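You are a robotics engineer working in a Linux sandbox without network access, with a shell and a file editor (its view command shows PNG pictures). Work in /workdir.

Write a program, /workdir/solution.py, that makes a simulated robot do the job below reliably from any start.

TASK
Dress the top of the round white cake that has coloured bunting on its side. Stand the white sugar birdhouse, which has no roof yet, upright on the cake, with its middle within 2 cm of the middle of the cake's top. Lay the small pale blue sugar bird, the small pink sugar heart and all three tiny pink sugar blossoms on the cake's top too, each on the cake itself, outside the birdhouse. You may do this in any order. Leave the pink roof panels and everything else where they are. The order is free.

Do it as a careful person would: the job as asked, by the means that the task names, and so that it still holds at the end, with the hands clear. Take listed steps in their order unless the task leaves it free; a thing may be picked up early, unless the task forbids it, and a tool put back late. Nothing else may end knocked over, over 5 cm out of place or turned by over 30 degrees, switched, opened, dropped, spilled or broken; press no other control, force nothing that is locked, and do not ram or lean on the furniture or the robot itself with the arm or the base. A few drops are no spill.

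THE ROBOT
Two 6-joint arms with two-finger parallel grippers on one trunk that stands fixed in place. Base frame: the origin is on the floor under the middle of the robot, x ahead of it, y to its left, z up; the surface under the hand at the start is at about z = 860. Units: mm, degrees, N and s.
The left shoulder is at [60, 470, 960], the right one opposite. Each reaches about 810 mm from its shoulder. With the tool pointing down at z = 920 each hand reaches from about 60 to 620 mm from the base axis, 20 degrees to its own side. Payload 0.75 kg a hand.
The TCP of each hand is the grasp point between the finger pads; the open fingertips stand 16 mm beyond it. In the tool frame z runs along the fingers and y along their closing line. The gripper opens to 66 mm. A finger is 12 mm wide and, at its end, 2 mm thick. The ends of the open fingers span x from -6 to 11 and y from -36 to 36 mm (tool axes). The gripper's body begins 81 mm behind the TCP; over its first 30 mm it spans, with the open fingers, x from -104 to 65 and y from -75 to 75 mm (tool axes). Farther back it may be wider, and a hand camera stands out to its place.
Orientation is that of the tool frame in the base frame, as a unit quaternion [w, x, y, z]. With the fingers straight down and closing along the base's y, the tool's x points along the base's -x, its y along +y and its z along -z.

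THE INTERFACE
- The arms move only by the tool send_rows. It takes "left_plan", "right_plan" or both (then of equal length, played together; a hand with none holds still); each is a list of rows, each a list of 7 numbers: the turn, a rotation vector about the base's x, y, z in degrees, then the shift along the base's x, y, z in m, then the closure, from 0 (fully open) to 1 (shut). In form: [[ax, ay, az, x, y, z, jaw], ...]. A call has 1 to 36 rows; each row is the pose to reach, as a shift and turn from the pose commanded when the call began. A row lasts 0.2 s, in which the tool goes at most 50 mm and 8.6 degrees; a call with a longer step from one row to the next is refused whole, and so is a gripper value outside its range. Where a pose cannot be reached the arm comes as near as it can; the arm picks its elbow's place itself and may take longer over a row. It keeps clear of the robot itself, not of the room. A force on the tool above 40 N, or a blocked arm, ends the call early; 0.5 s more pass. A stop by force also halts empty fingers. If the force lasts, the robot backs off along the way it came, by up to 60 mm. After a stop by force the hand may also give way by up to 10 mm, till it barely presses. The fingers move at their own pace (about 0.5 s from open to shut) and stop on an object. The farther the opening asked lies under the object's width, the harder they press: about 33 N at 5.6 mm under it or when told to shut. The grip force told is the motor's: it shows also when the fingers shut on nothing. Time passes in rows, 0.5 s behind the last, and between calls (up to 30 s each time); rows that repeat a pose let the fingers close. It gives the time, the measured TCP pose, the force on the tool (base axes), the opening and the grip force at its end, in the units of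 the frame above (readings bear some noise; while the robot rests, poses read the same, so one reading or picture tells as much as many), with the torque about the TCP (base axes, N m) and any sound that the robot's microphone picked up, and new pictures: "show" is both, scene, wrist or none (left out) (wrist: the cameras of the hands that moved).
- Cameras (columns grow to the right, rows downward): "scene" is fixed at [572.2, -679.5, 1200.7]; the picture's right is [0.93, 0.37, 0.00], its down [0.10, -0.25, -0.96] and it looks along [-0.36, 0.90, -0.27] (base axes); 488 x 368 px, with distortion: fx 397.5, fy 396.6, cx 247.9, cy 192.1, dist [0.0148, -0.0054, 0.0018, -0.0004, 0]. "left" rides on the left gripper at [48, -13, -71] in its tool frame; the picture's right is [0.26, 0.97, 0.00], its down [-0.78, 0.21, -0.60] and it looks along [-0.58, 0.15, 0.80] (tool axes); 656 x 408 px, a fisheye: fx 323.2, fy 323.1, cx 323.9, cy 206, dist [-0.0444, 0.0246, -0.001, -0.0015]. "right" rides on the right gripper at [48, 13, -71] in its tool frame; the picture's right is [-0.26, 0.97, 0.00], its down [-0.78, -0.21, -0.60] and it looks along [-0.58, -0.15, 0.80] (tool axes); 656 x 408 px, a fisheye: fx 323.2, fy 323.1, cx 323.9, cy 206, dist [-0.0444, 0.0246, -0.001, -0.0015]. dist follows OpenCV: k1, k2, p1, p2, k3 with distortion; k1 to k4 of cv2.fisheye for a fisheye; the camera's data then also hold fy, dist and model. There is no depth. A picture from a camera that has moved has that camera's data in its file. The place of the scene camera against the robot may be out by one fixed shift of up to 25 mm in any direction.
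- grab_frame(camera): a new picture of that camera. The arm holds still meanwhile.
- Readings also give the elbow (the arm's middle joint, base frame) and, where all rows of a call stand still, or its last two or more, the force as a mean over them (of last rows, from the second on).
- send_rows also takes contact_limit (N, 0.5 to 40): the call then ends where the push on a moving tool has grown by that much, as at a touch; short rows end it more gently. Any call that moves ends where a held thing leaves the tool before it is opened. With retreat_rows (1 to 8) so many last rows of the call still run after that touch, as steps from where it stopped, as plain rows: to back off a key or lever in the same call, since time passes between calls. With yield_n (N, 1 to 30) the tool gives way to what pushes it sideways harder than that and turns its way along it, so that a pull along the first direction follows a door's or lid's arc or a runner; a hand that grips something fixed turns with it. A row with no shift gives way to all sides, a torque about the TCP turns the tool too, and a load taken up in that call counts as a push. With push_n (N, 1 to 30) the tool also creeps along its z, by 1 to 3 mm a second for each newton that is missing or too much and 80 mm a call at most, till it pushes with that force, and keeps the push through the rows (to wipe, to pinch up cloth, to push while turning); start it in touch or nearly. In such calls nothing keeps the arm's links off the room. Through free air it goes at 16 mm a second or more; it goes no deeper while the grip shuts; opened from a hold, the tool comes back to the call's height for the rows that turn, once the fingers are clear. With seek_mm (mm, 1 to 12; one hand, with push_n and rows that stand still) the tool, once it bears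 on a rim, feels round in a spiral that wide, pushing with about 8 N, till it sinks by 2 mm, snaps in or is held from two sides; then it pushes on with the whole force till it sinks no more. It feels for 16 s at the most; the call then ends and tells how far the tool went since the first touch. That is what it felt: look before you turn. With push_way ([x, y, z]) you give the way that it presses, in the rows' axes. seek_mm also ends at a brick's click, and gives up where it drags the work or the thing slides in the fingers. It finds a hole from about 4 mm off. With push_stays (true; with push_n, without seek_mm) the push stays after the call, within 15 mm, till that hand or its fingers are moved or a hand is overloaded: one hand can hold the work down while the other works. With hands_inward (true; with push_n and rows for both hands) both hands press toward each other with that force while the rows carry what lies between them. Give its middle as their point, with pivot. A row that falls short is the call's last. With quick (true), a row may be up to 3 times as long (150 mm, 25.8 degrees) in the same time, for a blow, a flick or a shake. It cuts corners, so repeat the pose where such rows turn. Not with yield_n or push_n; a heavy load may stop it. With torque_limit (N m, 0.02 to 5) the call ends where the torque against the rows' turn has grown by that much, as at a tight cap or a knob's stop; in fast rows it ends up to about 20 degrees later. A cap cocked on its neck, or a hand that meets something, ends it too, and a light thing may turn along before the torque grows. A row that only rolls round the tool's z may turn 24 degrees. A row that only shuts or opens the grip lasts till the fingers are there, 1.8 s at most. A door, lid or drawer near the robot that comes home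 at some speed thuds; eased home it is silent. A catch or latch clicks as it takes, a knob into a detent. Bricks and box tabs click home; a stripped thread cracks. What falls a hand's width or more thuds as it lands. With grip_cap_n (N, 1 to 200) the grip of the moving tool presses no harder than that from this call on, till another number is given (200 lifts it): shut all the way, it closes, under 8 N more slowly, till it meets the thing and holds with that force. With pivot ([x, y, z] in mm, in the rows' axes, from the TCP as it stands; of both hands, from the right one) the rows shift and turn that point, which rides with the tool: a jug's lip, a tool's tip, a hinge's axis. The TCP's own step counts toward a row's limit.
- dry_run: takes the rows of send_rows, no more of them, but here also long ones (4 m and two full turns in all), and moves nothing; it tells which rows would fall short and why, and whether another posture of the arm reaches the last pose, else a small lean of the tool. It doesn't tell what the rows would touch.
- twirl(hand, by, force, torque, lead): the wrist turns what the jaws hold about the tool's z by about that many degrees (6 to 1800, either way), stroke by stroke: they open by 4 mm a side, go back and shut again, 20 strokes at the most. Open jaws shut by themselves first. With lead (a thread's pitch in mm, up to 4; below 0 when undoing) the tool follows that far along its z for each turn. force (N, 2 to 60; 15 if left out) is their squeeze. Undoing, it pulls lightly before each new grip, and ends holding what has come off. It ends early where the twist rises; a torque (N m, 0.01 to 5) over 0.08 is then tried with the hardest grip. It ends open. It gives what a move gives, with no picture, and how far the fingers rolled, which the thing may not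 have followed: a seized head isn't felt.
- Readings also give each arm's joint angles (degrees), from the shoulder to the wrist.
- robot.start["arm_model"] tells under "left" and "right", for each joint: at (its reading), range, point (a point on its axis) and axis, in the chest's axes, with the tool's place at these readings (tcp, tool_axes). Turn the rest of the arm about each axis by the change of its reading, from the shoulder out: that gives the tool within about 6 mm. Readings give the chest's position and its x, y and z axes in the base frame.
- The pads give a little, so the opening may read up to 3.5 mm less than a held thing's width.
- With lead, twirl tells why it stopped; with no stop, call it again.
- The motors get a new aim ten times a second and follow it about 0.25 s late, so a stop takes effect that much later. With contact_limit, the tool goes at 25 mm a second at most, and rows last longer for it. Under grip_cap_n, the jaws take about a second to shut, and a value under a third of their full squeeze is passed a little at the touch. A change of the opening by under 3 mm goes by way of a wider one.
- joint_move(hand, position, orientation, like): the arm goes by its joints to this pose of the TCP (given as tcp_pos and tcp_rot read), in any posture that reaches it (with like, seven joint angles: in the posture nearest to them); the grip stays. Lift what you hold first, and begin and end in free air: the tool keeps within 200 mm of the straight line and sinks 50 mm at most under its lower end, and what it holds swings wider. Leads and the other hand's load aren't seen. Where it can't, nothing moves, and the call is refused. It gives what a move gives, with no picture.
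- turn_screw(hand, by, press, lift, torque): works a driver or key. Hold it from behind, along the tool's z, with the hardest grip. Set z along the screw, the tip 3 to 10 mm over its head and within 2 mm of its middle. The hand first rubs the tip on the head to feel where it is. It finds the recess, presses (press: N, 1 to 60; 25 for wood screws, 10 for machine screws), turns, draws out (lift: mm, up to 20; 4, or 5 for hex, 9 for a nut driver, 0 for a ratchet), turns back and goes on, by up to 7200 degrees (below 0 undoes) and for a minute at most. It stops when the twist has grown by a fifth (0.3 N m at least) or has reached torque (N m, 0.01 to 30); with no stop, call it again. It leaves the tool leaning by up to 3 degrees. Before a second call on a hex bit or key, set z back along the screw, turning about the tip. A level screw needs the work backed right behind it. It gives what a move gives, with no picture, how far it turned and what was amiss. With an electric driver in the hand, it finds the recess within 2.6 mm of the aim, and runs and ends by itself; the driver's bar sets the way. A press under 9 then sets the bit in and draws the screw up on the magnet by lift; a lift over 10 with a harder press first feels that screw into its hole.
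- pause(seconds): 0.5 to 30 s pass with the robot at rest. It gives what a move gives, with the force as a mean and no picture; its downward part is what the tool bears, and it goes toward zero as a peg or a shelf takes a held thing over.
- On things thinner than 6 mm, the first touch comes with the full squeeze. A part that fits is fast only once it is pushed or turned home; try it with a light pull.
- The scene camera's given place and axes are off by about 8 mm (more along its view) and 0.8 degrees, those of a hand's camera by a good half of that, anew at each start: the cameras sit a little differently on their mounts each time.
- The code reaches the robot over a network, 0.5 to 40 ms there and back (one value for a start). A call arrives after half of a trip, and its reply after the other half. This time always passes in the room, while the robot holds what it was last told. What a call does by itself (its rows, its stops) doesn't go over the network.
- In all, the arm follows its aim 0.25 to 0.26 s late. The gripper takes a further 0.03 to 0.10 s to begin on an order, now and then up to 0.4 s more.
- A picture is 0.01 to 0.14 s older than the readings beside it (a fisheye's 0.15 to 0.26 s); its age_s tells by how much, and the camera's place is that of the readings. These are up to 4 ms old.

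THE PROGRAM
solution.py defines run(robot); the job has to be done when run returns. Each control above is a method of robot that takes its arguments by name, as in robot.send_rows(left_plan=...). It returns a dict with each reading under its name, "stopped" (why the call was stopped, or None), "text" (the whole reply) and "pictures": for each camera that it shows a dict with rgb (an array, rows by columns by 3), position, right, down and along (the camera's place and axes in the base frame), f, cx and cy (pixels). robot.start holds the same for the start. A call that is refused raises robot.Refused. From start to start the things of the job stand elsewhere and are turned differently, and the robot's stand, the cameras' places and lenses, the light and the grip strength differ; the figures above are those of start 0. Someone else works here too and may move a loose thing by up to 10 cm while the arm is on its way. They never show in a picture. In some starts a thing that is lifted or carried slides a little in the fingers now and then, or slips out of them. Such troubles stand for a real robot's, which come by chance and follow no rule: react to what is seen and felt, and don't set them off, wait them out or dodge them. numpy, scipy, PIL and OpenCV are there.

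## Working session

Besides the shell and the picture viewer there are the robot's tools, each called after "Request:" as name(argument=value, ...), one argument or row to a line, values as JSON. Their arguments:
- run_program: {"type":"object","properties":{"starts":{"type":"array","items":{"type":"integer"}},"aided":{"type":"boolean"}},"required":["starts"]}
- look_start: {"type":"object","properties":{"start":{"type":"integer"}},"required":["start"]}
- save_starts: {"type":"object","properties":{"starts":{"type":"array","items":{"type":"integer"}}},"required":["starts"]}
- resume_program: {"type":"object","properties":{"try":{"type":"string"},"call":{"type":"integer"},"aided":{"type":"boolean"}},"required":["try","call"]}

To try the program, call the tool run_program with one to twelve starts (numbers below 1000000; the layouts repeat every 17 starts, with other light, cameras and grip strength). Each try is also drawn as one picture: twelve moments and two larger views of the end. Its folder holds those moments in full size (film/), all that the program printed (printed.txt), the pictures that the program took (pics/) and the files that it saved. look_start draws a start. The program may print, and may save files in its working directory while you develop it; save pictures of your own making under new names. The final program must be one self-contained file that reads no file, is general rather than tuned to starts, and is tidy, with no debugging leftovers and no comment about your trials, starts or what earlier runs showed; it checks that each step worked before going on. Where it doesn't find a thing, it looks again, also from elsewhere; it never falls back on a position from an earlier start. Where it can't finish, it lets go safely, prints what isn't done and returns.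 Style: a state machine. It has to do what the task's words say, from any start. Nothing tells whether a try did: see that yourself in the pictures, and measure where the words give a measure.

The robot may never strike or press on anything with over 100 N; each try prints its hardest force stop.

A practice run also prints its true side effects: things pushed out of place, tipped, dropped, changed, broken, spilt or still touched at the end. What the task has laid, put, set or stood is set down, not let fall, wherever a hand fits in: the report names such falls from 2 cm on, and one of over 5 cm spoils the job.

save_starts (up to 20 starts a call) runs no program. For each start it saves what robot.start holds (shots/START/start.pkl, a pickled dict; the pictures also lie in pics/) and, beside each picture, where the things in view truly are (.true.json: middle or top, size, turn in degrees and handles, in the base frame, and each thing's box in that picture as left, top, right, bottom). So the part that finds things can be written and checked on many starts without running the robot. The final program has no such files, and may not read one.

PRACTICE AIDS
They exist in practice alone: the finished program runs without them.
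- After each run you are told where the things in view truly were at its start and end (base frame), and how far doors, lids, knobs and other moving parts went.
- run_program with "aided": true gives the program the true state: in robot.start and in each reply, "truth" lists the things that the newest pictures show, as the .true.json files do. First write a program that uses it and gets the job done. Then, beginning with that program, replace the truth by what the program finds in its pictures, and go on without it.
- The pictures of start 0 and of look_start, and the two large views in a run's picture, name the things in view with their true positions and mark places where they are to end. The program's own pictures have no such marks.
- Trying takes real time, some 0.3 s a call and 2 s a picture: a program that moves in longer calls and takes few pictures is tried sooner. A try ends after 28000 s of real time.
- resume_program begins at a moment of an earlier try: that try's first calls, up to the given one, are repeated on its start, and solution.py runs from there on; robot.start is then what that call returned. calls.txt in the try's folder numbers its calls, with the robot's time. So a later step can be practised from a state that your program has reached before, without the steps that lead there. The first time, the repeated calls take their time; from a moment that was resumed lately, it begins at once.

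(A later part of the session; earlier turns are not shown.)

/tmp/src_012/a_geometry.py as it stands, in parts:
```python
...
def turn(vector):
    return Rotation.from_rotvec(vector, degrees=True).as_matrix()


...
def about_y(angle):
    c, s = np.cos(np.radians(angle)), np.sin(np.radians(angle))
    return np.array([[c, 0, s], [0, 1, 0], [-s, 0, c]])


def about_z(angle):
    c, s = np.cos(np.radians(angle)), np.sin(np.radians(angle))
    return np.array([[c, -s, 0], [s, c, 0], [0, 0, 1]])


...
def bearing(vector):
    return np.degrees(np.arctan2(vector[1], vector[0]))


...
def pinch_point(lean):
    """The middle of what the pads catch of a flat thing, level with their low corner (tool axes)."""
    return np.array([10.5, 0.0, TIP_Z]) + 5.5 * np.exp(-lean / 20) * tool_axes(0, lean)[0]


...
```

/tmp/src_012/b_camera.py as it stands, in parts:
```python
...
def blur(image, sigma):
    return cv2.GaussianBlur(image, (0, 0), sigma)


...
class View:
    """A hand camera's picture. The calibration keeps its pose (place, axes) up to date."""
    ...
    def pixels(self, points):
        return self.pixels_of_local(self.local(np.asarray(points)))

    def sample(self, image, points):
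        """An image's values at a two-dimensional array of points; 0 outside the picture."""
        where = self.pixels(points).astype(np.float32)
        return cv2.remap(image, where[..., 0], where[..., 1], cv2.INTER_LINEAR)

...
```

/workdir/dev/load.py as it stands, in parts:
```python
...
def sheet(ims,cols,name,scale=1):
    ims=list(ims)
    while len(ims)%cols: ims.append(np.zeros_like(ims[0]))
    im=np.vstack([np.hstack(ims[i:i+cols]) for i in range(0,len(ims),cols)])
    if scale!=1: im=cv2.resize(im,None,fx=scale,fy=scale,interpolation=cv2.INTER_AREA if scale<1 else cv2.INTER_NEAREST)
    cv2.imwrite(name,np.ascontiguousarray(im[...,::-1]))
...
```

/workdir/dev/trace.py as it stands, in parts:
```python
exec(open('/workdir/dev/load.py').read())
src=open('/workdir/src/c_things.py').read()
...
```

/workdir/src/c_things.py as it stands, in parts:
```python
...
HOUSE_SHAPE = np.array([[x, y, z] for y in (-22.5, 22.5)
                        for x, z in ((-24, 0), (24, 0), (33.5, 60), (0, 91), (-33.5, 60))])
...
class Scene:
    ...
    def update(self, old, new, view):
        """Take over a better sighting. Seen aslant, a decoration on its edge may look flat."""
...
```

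View /tmp/a.png

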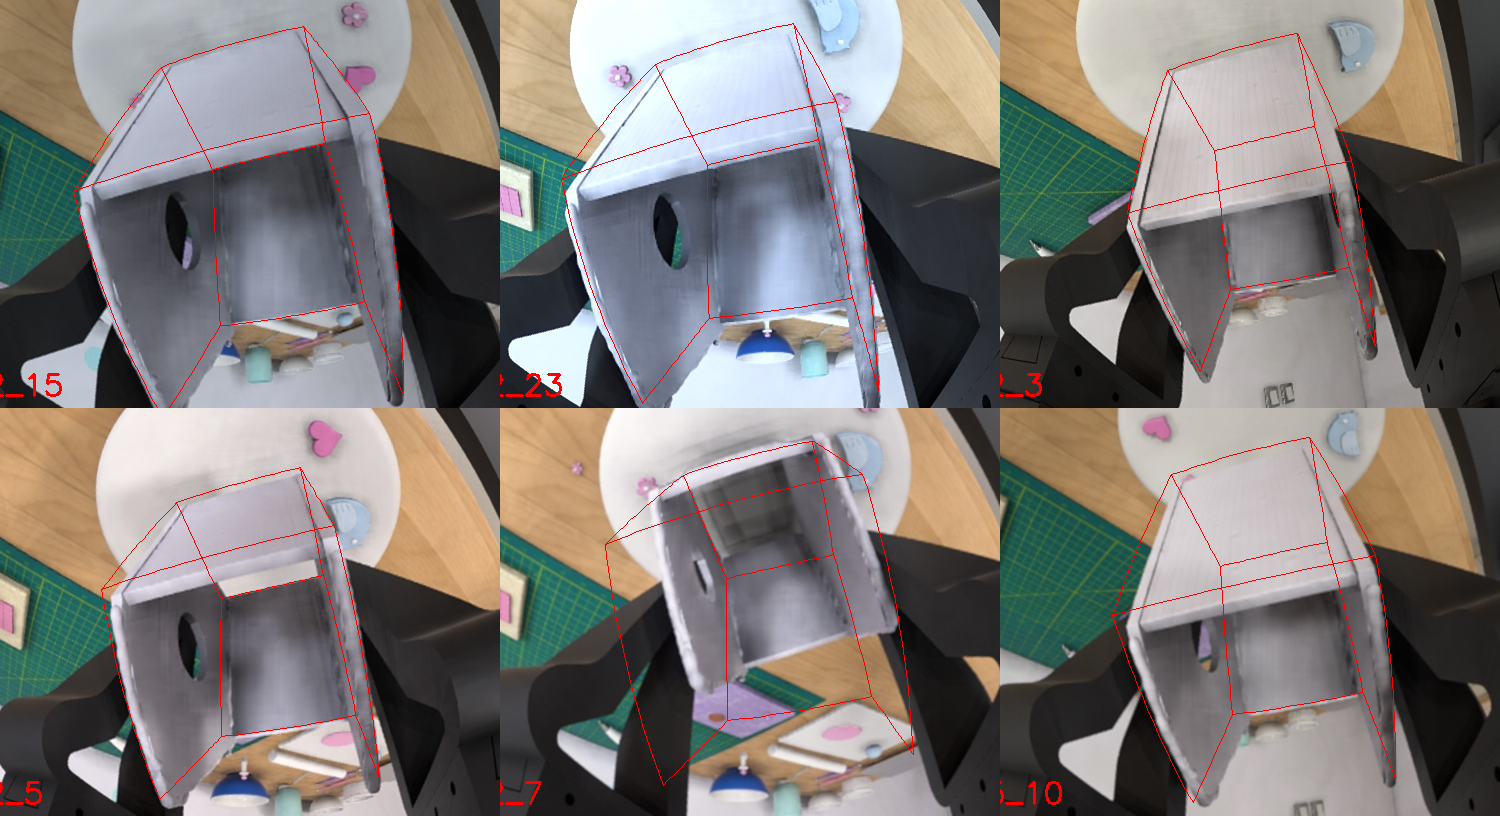

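```bash
cd /workdir && cat > /tmp/h8.py <<'E'
exec(open('/workdir/dev/load.py').read())
def lines(spec):
    P,N=[],[]
    for a,b,n,k in spec:
        a,b=np.array(a,float),np.array(b,float)
        P.append(a+np.linspace(0.06,0.94,k)[:,None]*(b-a));N.append(np.tile(n,(k,1)))
    return np.vstack(P),np.vstack(N)
# edges: from, to, direction towards the darker side
spec=[]
for y in (-1,1):
    spec+=[((-31,22.5*y,59),(0,22.5*y,91),(0,y,0),10),((-31,19.5*y,59),(0,19.5*y,91),(0,-y,0),10)]
spec+=[((-28.5,-19,59),(-28.5,19,59),(1,0,0),14)]
n_signed=len(lines(spec)[0])
for y in (-1,1):
    spec+=[((31.5,21*y,59),(0,21*y,91),(.5,.7*y,.5),7)]
spec+=[((31,-19,59),(31,19,59),(1,0,0.5),10)]
P,N=lines(spec)
INS=np.array([[x,y,z] for y in (-21,21) for x,z in ((-24,58),(-12,70),(0,82),(12,70),(24,58),(0,62),(-12,50),(12,50))]+[[x,y,55] for x in (-29,29) for y in (-12,0,12)],float)
W=float(os.environ.get('W',1.6));CL=float(os.environ.get('CL',.2))
def fit(v,p,yaw,h):
    Lg=np.log(blur(v.rgb.min(-1).astype(np.float32),1.5)+20)
    both=cv2.merge([Lg,v.pale])
    pts=(np.vstack([P-W*N,P+W*N,INS])-[0,0,45]).astype(np.float32);n=len(P)
    best=np.array([0,-25.,0]);out=[]
    for steps,ns in (((2,2,4),(12,22,11)),((.7,.7,1.3),(4,4,4))):
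        f,u,pit=[b+s*np.arange(-n_,n_+1) for b,s,n_ in zip(best,steps,ns)]
        sh=np.array([[a,0,b+45-h] for a in f for b in u])@about_z(yaw).T+p
        S=[]
        for t in pit:
            X=(pts@(about_z(yaw)@about_y(t)).T)
            val=v.sample(both,(sh[:,None]+X).astype(np.float32))
            a,b=val[:,:n,0],val[:,n:2*n,0];d=(a-b)*(np.minimum(a,b)>2)
            d[:,n_signed:]=abs(d[:,n_signed:])
            ins=val[:,2*n:]
            S.append(np.clip(d/CL,-.5,1).mean(-1)-2*((ins[...,1]<0.55)&(ins[...,0]>2)).mean(-1))
        S=np.array(S).reshape(len(pit),len(f),len(u))
        k,i,j=np.unravel_index(S.argmax(),S.shape);best=np.array([f[i],u[j],pit[k]])
        if not out:
            S2=S.copy();S2[max(k-3,0):k+4,max(i-3,0):i+4,max(j-3,0):j+4]=-1;out.append(S2.max())
    return best,S.max(),out[0]
ims=[]
for run,j,vd,tcp,A in pickle.load(open('/tmp/held.pkl','rb')):
    if (run,j)==('009_start10',14): continue
    v=View.__new__(View);v.__dict__.update(vd)
    lean=np.degrees(np.arccos(-A[2,2]));yaw=bearing(A[:,1])-90
    p=tcp+A@pinch_point(lean);t=time.time()
    c,s,s2=fit(v,p,yaw,22)
    print(run,'lean %.0f'%lean,c,'score %.2f second %.2f t %.1f'%(s,s2,time.time()-t))
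    im=v.rgb.copy();C=((HOUSE_SHAPE-[0,0,45])@about_y(c[2]).T+[c[0],0,c[1]+45-22])@about_z(yaw).T+p
    for a,b in [(k,(k+1)%5) for k in range(5)]+[(5+k,5+(k+1)%5) for k in range(5)]+[(k,k+5) for k in (0,1,2,4)]:
        px=v.pixels(C[a]+np.linspace(0,1,20)[:,None]*(C[b]-C[a]))
        cv2.polylines(im,[np.int32(px)],False,(255,0,0),2)
    cv2.putText(im,run[:3]+'_'+run[9:],(5,395),0,1.2,(255,0,0),3);ims.append(im[:,:520])
sheet(ims[7:],5,'/tmp/a.png',0.55)
E
python /tmp/h8.py
```

```text
009_start1 lean 26 [  1.3 -45.7  -1.4] score 0.85 second 0.68 t 0.7
009_start10 lean 15 [  1.4 -47.1  -5.3] score 0.83 second 0.69 t 0.8
009_start11 lean 14 [ -0.6 -43.6  -3.9] score 0.74 second 0.62 t 0.6
009_start12 lean 15 [  1.3 -42.3  -2.7] score 0.74 second 0.64 t 0.6
009_start13 lean 15 [  1.4 -48.4  -5.3] score 0.82 second 0.67 t 0.7
009_start15 lean 15 [  0.6 -43.7  -2.7] score 0.72 second 0.63 t 0.7
009_start16 lean 15 [ -3.4 -42.2   3.9] score 0.74 second 0.64 t 0.7
009_start3 lean 31 [  2. -53.  -4.] score 0.90 second 0.76 t 0.7
009_start4 lean 15 [  0.7 -45.   -1.3] score 0.77 second 0.65 t 0.7
009_start7 lean 15 [ -2.  -47.7  -2.7] score 0.75 second 0.60 t 0.6
009_start8 lean 14 [ -0.7 -46.3  -2.7] score 0.79 second 0.73 t 0.7
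009_start9 lean 27 [  0.6 -48.3  -1.4] score 0.80 second 0.65 t 0.7
012_start10 lean 8 [ 0.  -0.3 -1.4] score 0.79 second 0.59 t 0.6
012_start13 lean 8 [1.2 4.3 3.9] score 0.79 second 0.70 t 0.6
012_start14 lean 8 [-1.4  0.3 -1.3] score 0.77 second 0.58 t 0.7
012_start15 lean 15 [-1.3  0.3 -1.3] score 0.74 second 0.59 t 0.8
012_start17 lean 15 [ 2.   0.4 -5.3] score 0.73 second 0.50 t 0.7
012_start18 lean 21 [ -2.7 -39.6 -14.7] score 0.86 second 0.69 t 0.7
012_start2 lean 14 [ -2.7 -39.6  -0.1] score 0.77 second 0.66 t 0.7
012_start23 lean 15 [0. 3. 0.] score 0.70 second 0.50 t 0.8
012_start25 lean 14 [ 2.7  0.4 -3.9] score 0.78 second 0.65 t 0.7
012_start3 lean 25 [ 0.1  6.4 -5.2] score 0.63 second 0.51 t 0.7
012_start5 lean 7 [-0.1  2.3  2.6] score 0.73 second 0.54 t 0.8
012_start7 lean 8 [ -3.3 -27.    6.7] score 0.59 second 0.57 t 0.7
015_start10 lean 21 [ 3.3  1.6 -5.3] score 0.68 second 0.56 t 0.6
015_start14 lean 21 [-2.1 -5.7  0. ] score 0.72 second 0.53 t 0.7
015_start18 lean 31 [ -0.1 -23.1 -22.6] score 0.67 second 0.62 t 0.6
```

View /tmp/a.png

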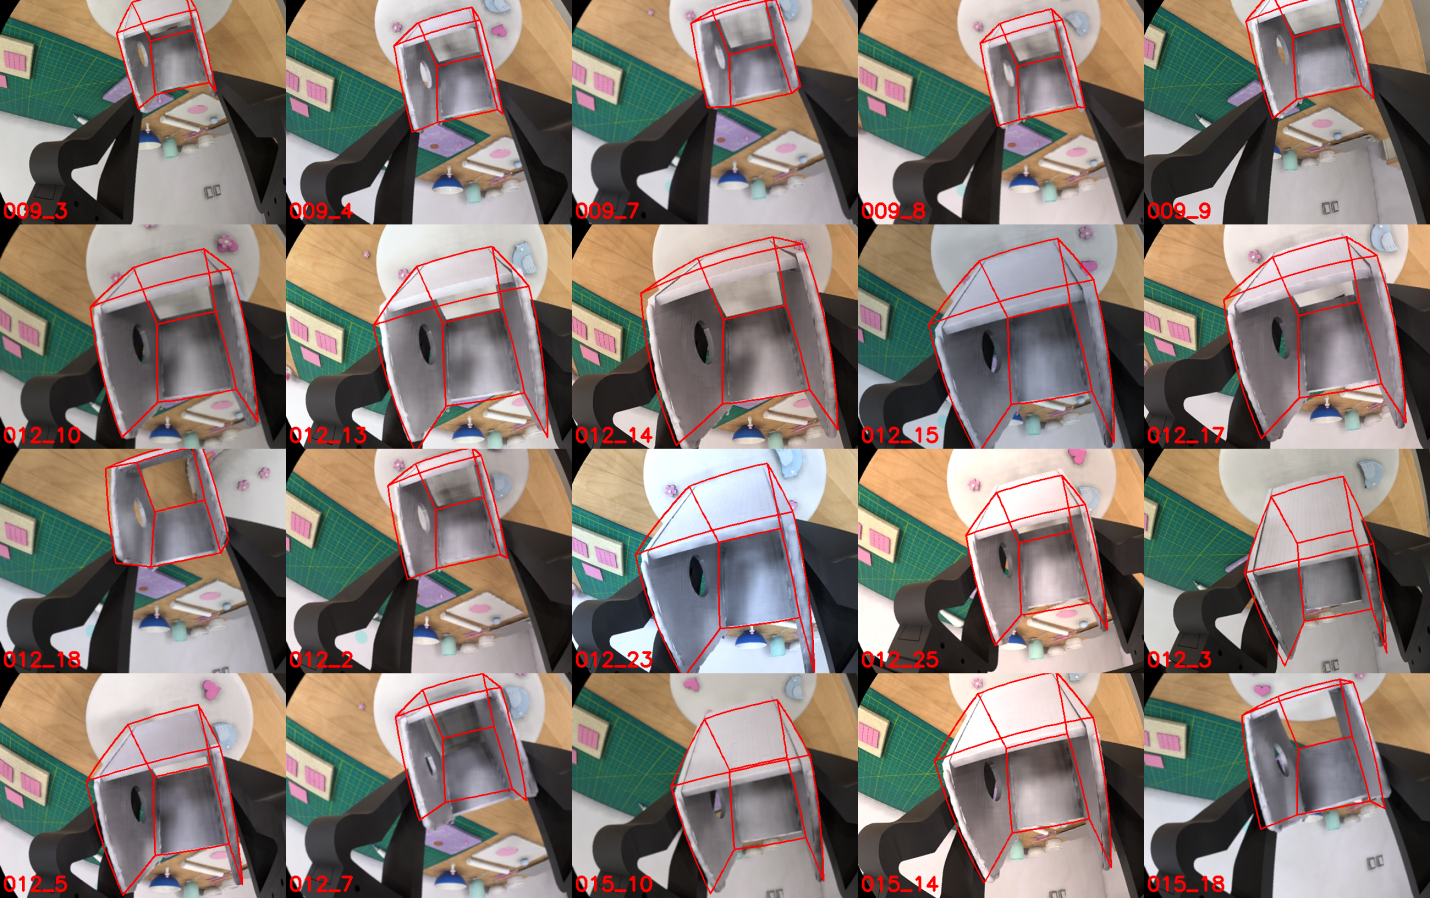

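```bash
cd /workdir && cat > /tmp/h10.py <<'E'
exec(open('/workdir/dev/load.py').read())
def lines(spec):
    P,N=[],[]
    for a,b,n,k in spec:
        a,b=np.array(a,float),np.array(b,float)
        P.append(a+np.linspace(0.06,0.94,k)[:,None]*(b-a));N.append(np.tile(n,(k,1)))
    return np.vstack(P),np.vstack(N)
spec=[]
for y in (-1,1):
    spec+=[((-31,22.5*y,59),(0,22.5*y,91),(0,y,0),10),((-31,19.5*y,59),(0,19.5*y,91),(0,-y,0),10)]
spec+=[((-28.5,-19,59),(-28.5,19,59),(1,0,0),14)]
n_signed=len(lines(spec)[0])
for y in (-1,1):
    spec+=[((31.5,21*y,59),(0,21*y,91),(.5,.7*y,.5),7)]
spec+=[((31,-19,59),(31,19,59),(1,0,0.5),10)]
F=os.environ.get('F','')
if 'a' in F: spec+=[((21,-19,0),(21,19,0),(-1,0,-0.5),8)]
if 'b' in F: spec+=[((-23,-19,0),(-23,19,0),(-1,0,-0.5),8)]
if 'c' in F: spec+=[((-24,22.5*y,0),(-31.5,22.5*y,59),(0,y,0),7) for y in (-1,1)]
P,N=lines(spec)
INS=np.array([[x,y,z] for y in (-21,21) for x,z in ((-24,58),(-12,70),(0,82),(12,70),(24,58),(0,62),(-12,50),(12,50))]+[[x,y,55] for x in (-29,29) for y in (-12,0,12)],float)
W=float(os.environ.get('W',1.6));CL=float(os.environ.get('CL',.2));LAT=float(os.environ.get('LAT',1))
def fit(v,p,yaw,h):
    Lg=np.log(blur(v.rgb.min(-1).astype(np.float32),1.5)+20)
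    both=cv2.merge([Lg,v.pale])
    pts=(np.vstack([P-W*N,P+W*N,INS])-[0,0,60]).astype(np.float32);n=len(P)
    rng=np.random.default_rng(0)
    def score(c):
        R=(about_z(yaw)@turn(c[:,3:])).astype(np.float32)
        X=pts@R.transpose(0,2,1)+((c[:,:3]+[0,0,60-h])@about_z(yaw).T+p).astype(np.float32)[:,None]
        val=v.sample(both,X)
        a,b=val[:,:n,0],val[:,n:2*n,0];d=(a-b)*(np.minimum(a,b)>2)
        d[:,n_signed:]=abs(d[:,n_signed:]);ins=val[:,2*n:]
        return np.clip(d/CL,-.5,1).mean(-1)-2*((ins[...,1]<0.55)&(ins[...,0]>2)).mean(-1)-0.002*(c[:,[1,3,5]]**2@[2,1,1])
    c=rng.uniform([-30,0,-68,0,-45,0],[30,0,10,0,45,0],(20000,6))
    for spread in (2.5,2,1.5,1,.7,.5):
        s=score(c);o=np.argsort(-s)[:100];best=c[o]
        c=np.vstack([best,np.repeat(best,30,0)+rng.normal(size=(3000,6))*spread*[1,.4*LAT,1,LAT,2,LAT]])
    return best[:30].mean(0),s.max()
ims=[];E=[]
for run,j,vd,tcp,A in pickle.load(open('/tmp/held.pkl','rb')):
    if (run,j)==('009_start10',14): continue
    v=View.__new__(View);v.__dict__.update(vd)
    lean=np.degrees(np.arccos(-A[2,2]));yaw=bearing(A[:,1])-90
    p=tcp+A@pinch_point(lean);t=time.time()
    c,s=fit(v,p,yaw,22)
    C=((HOUSE_SHAPE-[0,0,60])@turn(c[3:]).T+c[:3]+[0,0,60-22])
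    foot=C[[0,1,5,6]].mean(0);C=C@about_z(yaw).T+p
    slid=run in ('012_start18','012_start7','015_start18')
    if slid or 'v' in F: print(run,'lean %.0f'%lean,foot.round(1),c[3:].round(1),'score %.2f t %.1f'%(s,time.time()-t))
    if not slid: E.append(np.r_[foot[:2],c[4]])
    im=v.rgb.copy()
    for a,b in [(k,(k+1)%5) for k in range(5)]+[(5+k,5+(k+1)%5) for k in range(5)]+[(k,k+5) for k in (0,1,2,4)]:
        px=v.pixels(C[a]+np.linspace(0,1,20)[:,None]*(C[b]-C[a]))
        cv2.polylines(im,[np.int32(px)],False,(255,0,0),2)
    cv2.putText(im,run[:3]+'_'+run[9:],(5,395),0,1.2,(255,0,0),3);ims.append(im[:,:520])
E=np.array(E);print(F,W,CL,LAT,'mean',E.mean(0),'std',E.std(0),'max',abs(E).max(0))
sheet(ims[7:],5,'/tmp/a.png',0.55)
E
export OMP_NUM_THREADS=1
(for F in "" a ab; do F=$F python /tmp/h10.py; done > /tmp/o1.txt &  (F=abc python /tmp/h10.py; F=abc LAT=0 python /tmp/h10.py;  F=abc W=1.1 python /tmp/h10.py) > /tmp/o2.txt; wait); cat /tmp/o1.txt /tmp/o2.txt
```

```text
012_start18 lean 21 [ 13.3  -0.1 -57.6] [ -0.6 -19.5  -0.9] score 0.91 t 1.1
012_start7 lean 8 [  4.3  -1.7 -43. ] [-3.6 -4.8  2.5] score 0.77 t 0.9
015_start18 lean 31 [ 16.2  -0.6 -42.5] [ -2.1 -23.2   1.6] score 0.78 t 1.2
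 1.6 0.2 1.0 mean [ 1.97  0.4  -2.39] std [2.2  1.   1.67] max [6.48 2.43 5.19]
012_start18 lean 21 [ 11.3   0.5 -58.1] [ -0.2 -17.7  -0.4] score 0.90 t 0.9
012_start7 lean 8 [  3.4  -1.2 -43. ] [-3.2 -4.   2.5] score 0.75 t 1.0
015_start18 lean 31 [ 18.2  -2.1 -42.3] [ -2.9 -24.6   0.8] score 0.77 t 0.8
a 1.6 0.2 1.0 mean [ 0.62  0.43 -1.14] std [1.94 1.04 1.29] max [6.12 2.38 4.85]
012_start18 lean 21 [  9.8  -0.1 -58.5] [ -0.6 -16.3  -0.6] score 0.88 t 1.0
012_start7 lean 8 [  3.5  -1.4 -43.4] [-3.1 -4.1  2.2] score 0.76 t 1.1
015_start18 lean 31 [ 18.4  -1.7 -42.4] [ -2.6 -24.6   0.9] score 0.73 t 1.1
ab 1.6 0.2 1.0 mean [ 0.2   0.33 -0.86] std [1.59 0.82 1.28] max [3.37 1.73 3.41]
012_start18 lean 21 [ 10.7  -0.6 -58.2] [ -0.9 -17.1  -1.2] score 0.79 t 1.5
012_start7 lean 8 [  3.9  -1.6 -43.3] [-3.  -4.8  1.3] score 0.72 t 1.3
015_start18 lean 31 [ 18.7  -1.8 -42.5] [ -2.6 -24.8   1.1] score 0.70 t 1.3
abc 1.6 0.2 1.0 mean [ 1.02  0.06 -0.37] std [3.79 0.84 1.78] max [17.76  2.24  5.64]
012_start18 lean 21 [ 11.9   0.  -59.1] [  0.  -17.6   0. ] score 0.75 t 1.6
012_start7 lean 8 [  4.    0.  -43.2] [ 0.  -6.2  0. ] score 0.62 t 1.1
015_start18 lean 31 [ 19.    0.  -42.7] [  0.  -25.6   0. ] score 0.64 t 1.1
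abc 1.6 0.2 0.0 mean [0.3  0.   0.12] std [1.79 0.   2.1 ] max [4.72 0.   4.65]
012_start18 lean 21 [ 11.   -1.  -58.8] [ -1.1 -17.7  -0.7] score 0.76 t 1.1
012_start7 lean 8 [  3.5  -2.1 -43.6] [-3.6 -4.3  1.4] score 0.69 t 1.1
015_start18 lean 31 [ 18.2  -1.9 -41.4] [ -3.1 -25.2   1.5] score 0.66 t 1.1
abc 1.1 0.2 1.0 mean [ 0.13 -0.15 -0.77] std [1.47 0.96 1.48] max [3.51 2.29 3.62]
```

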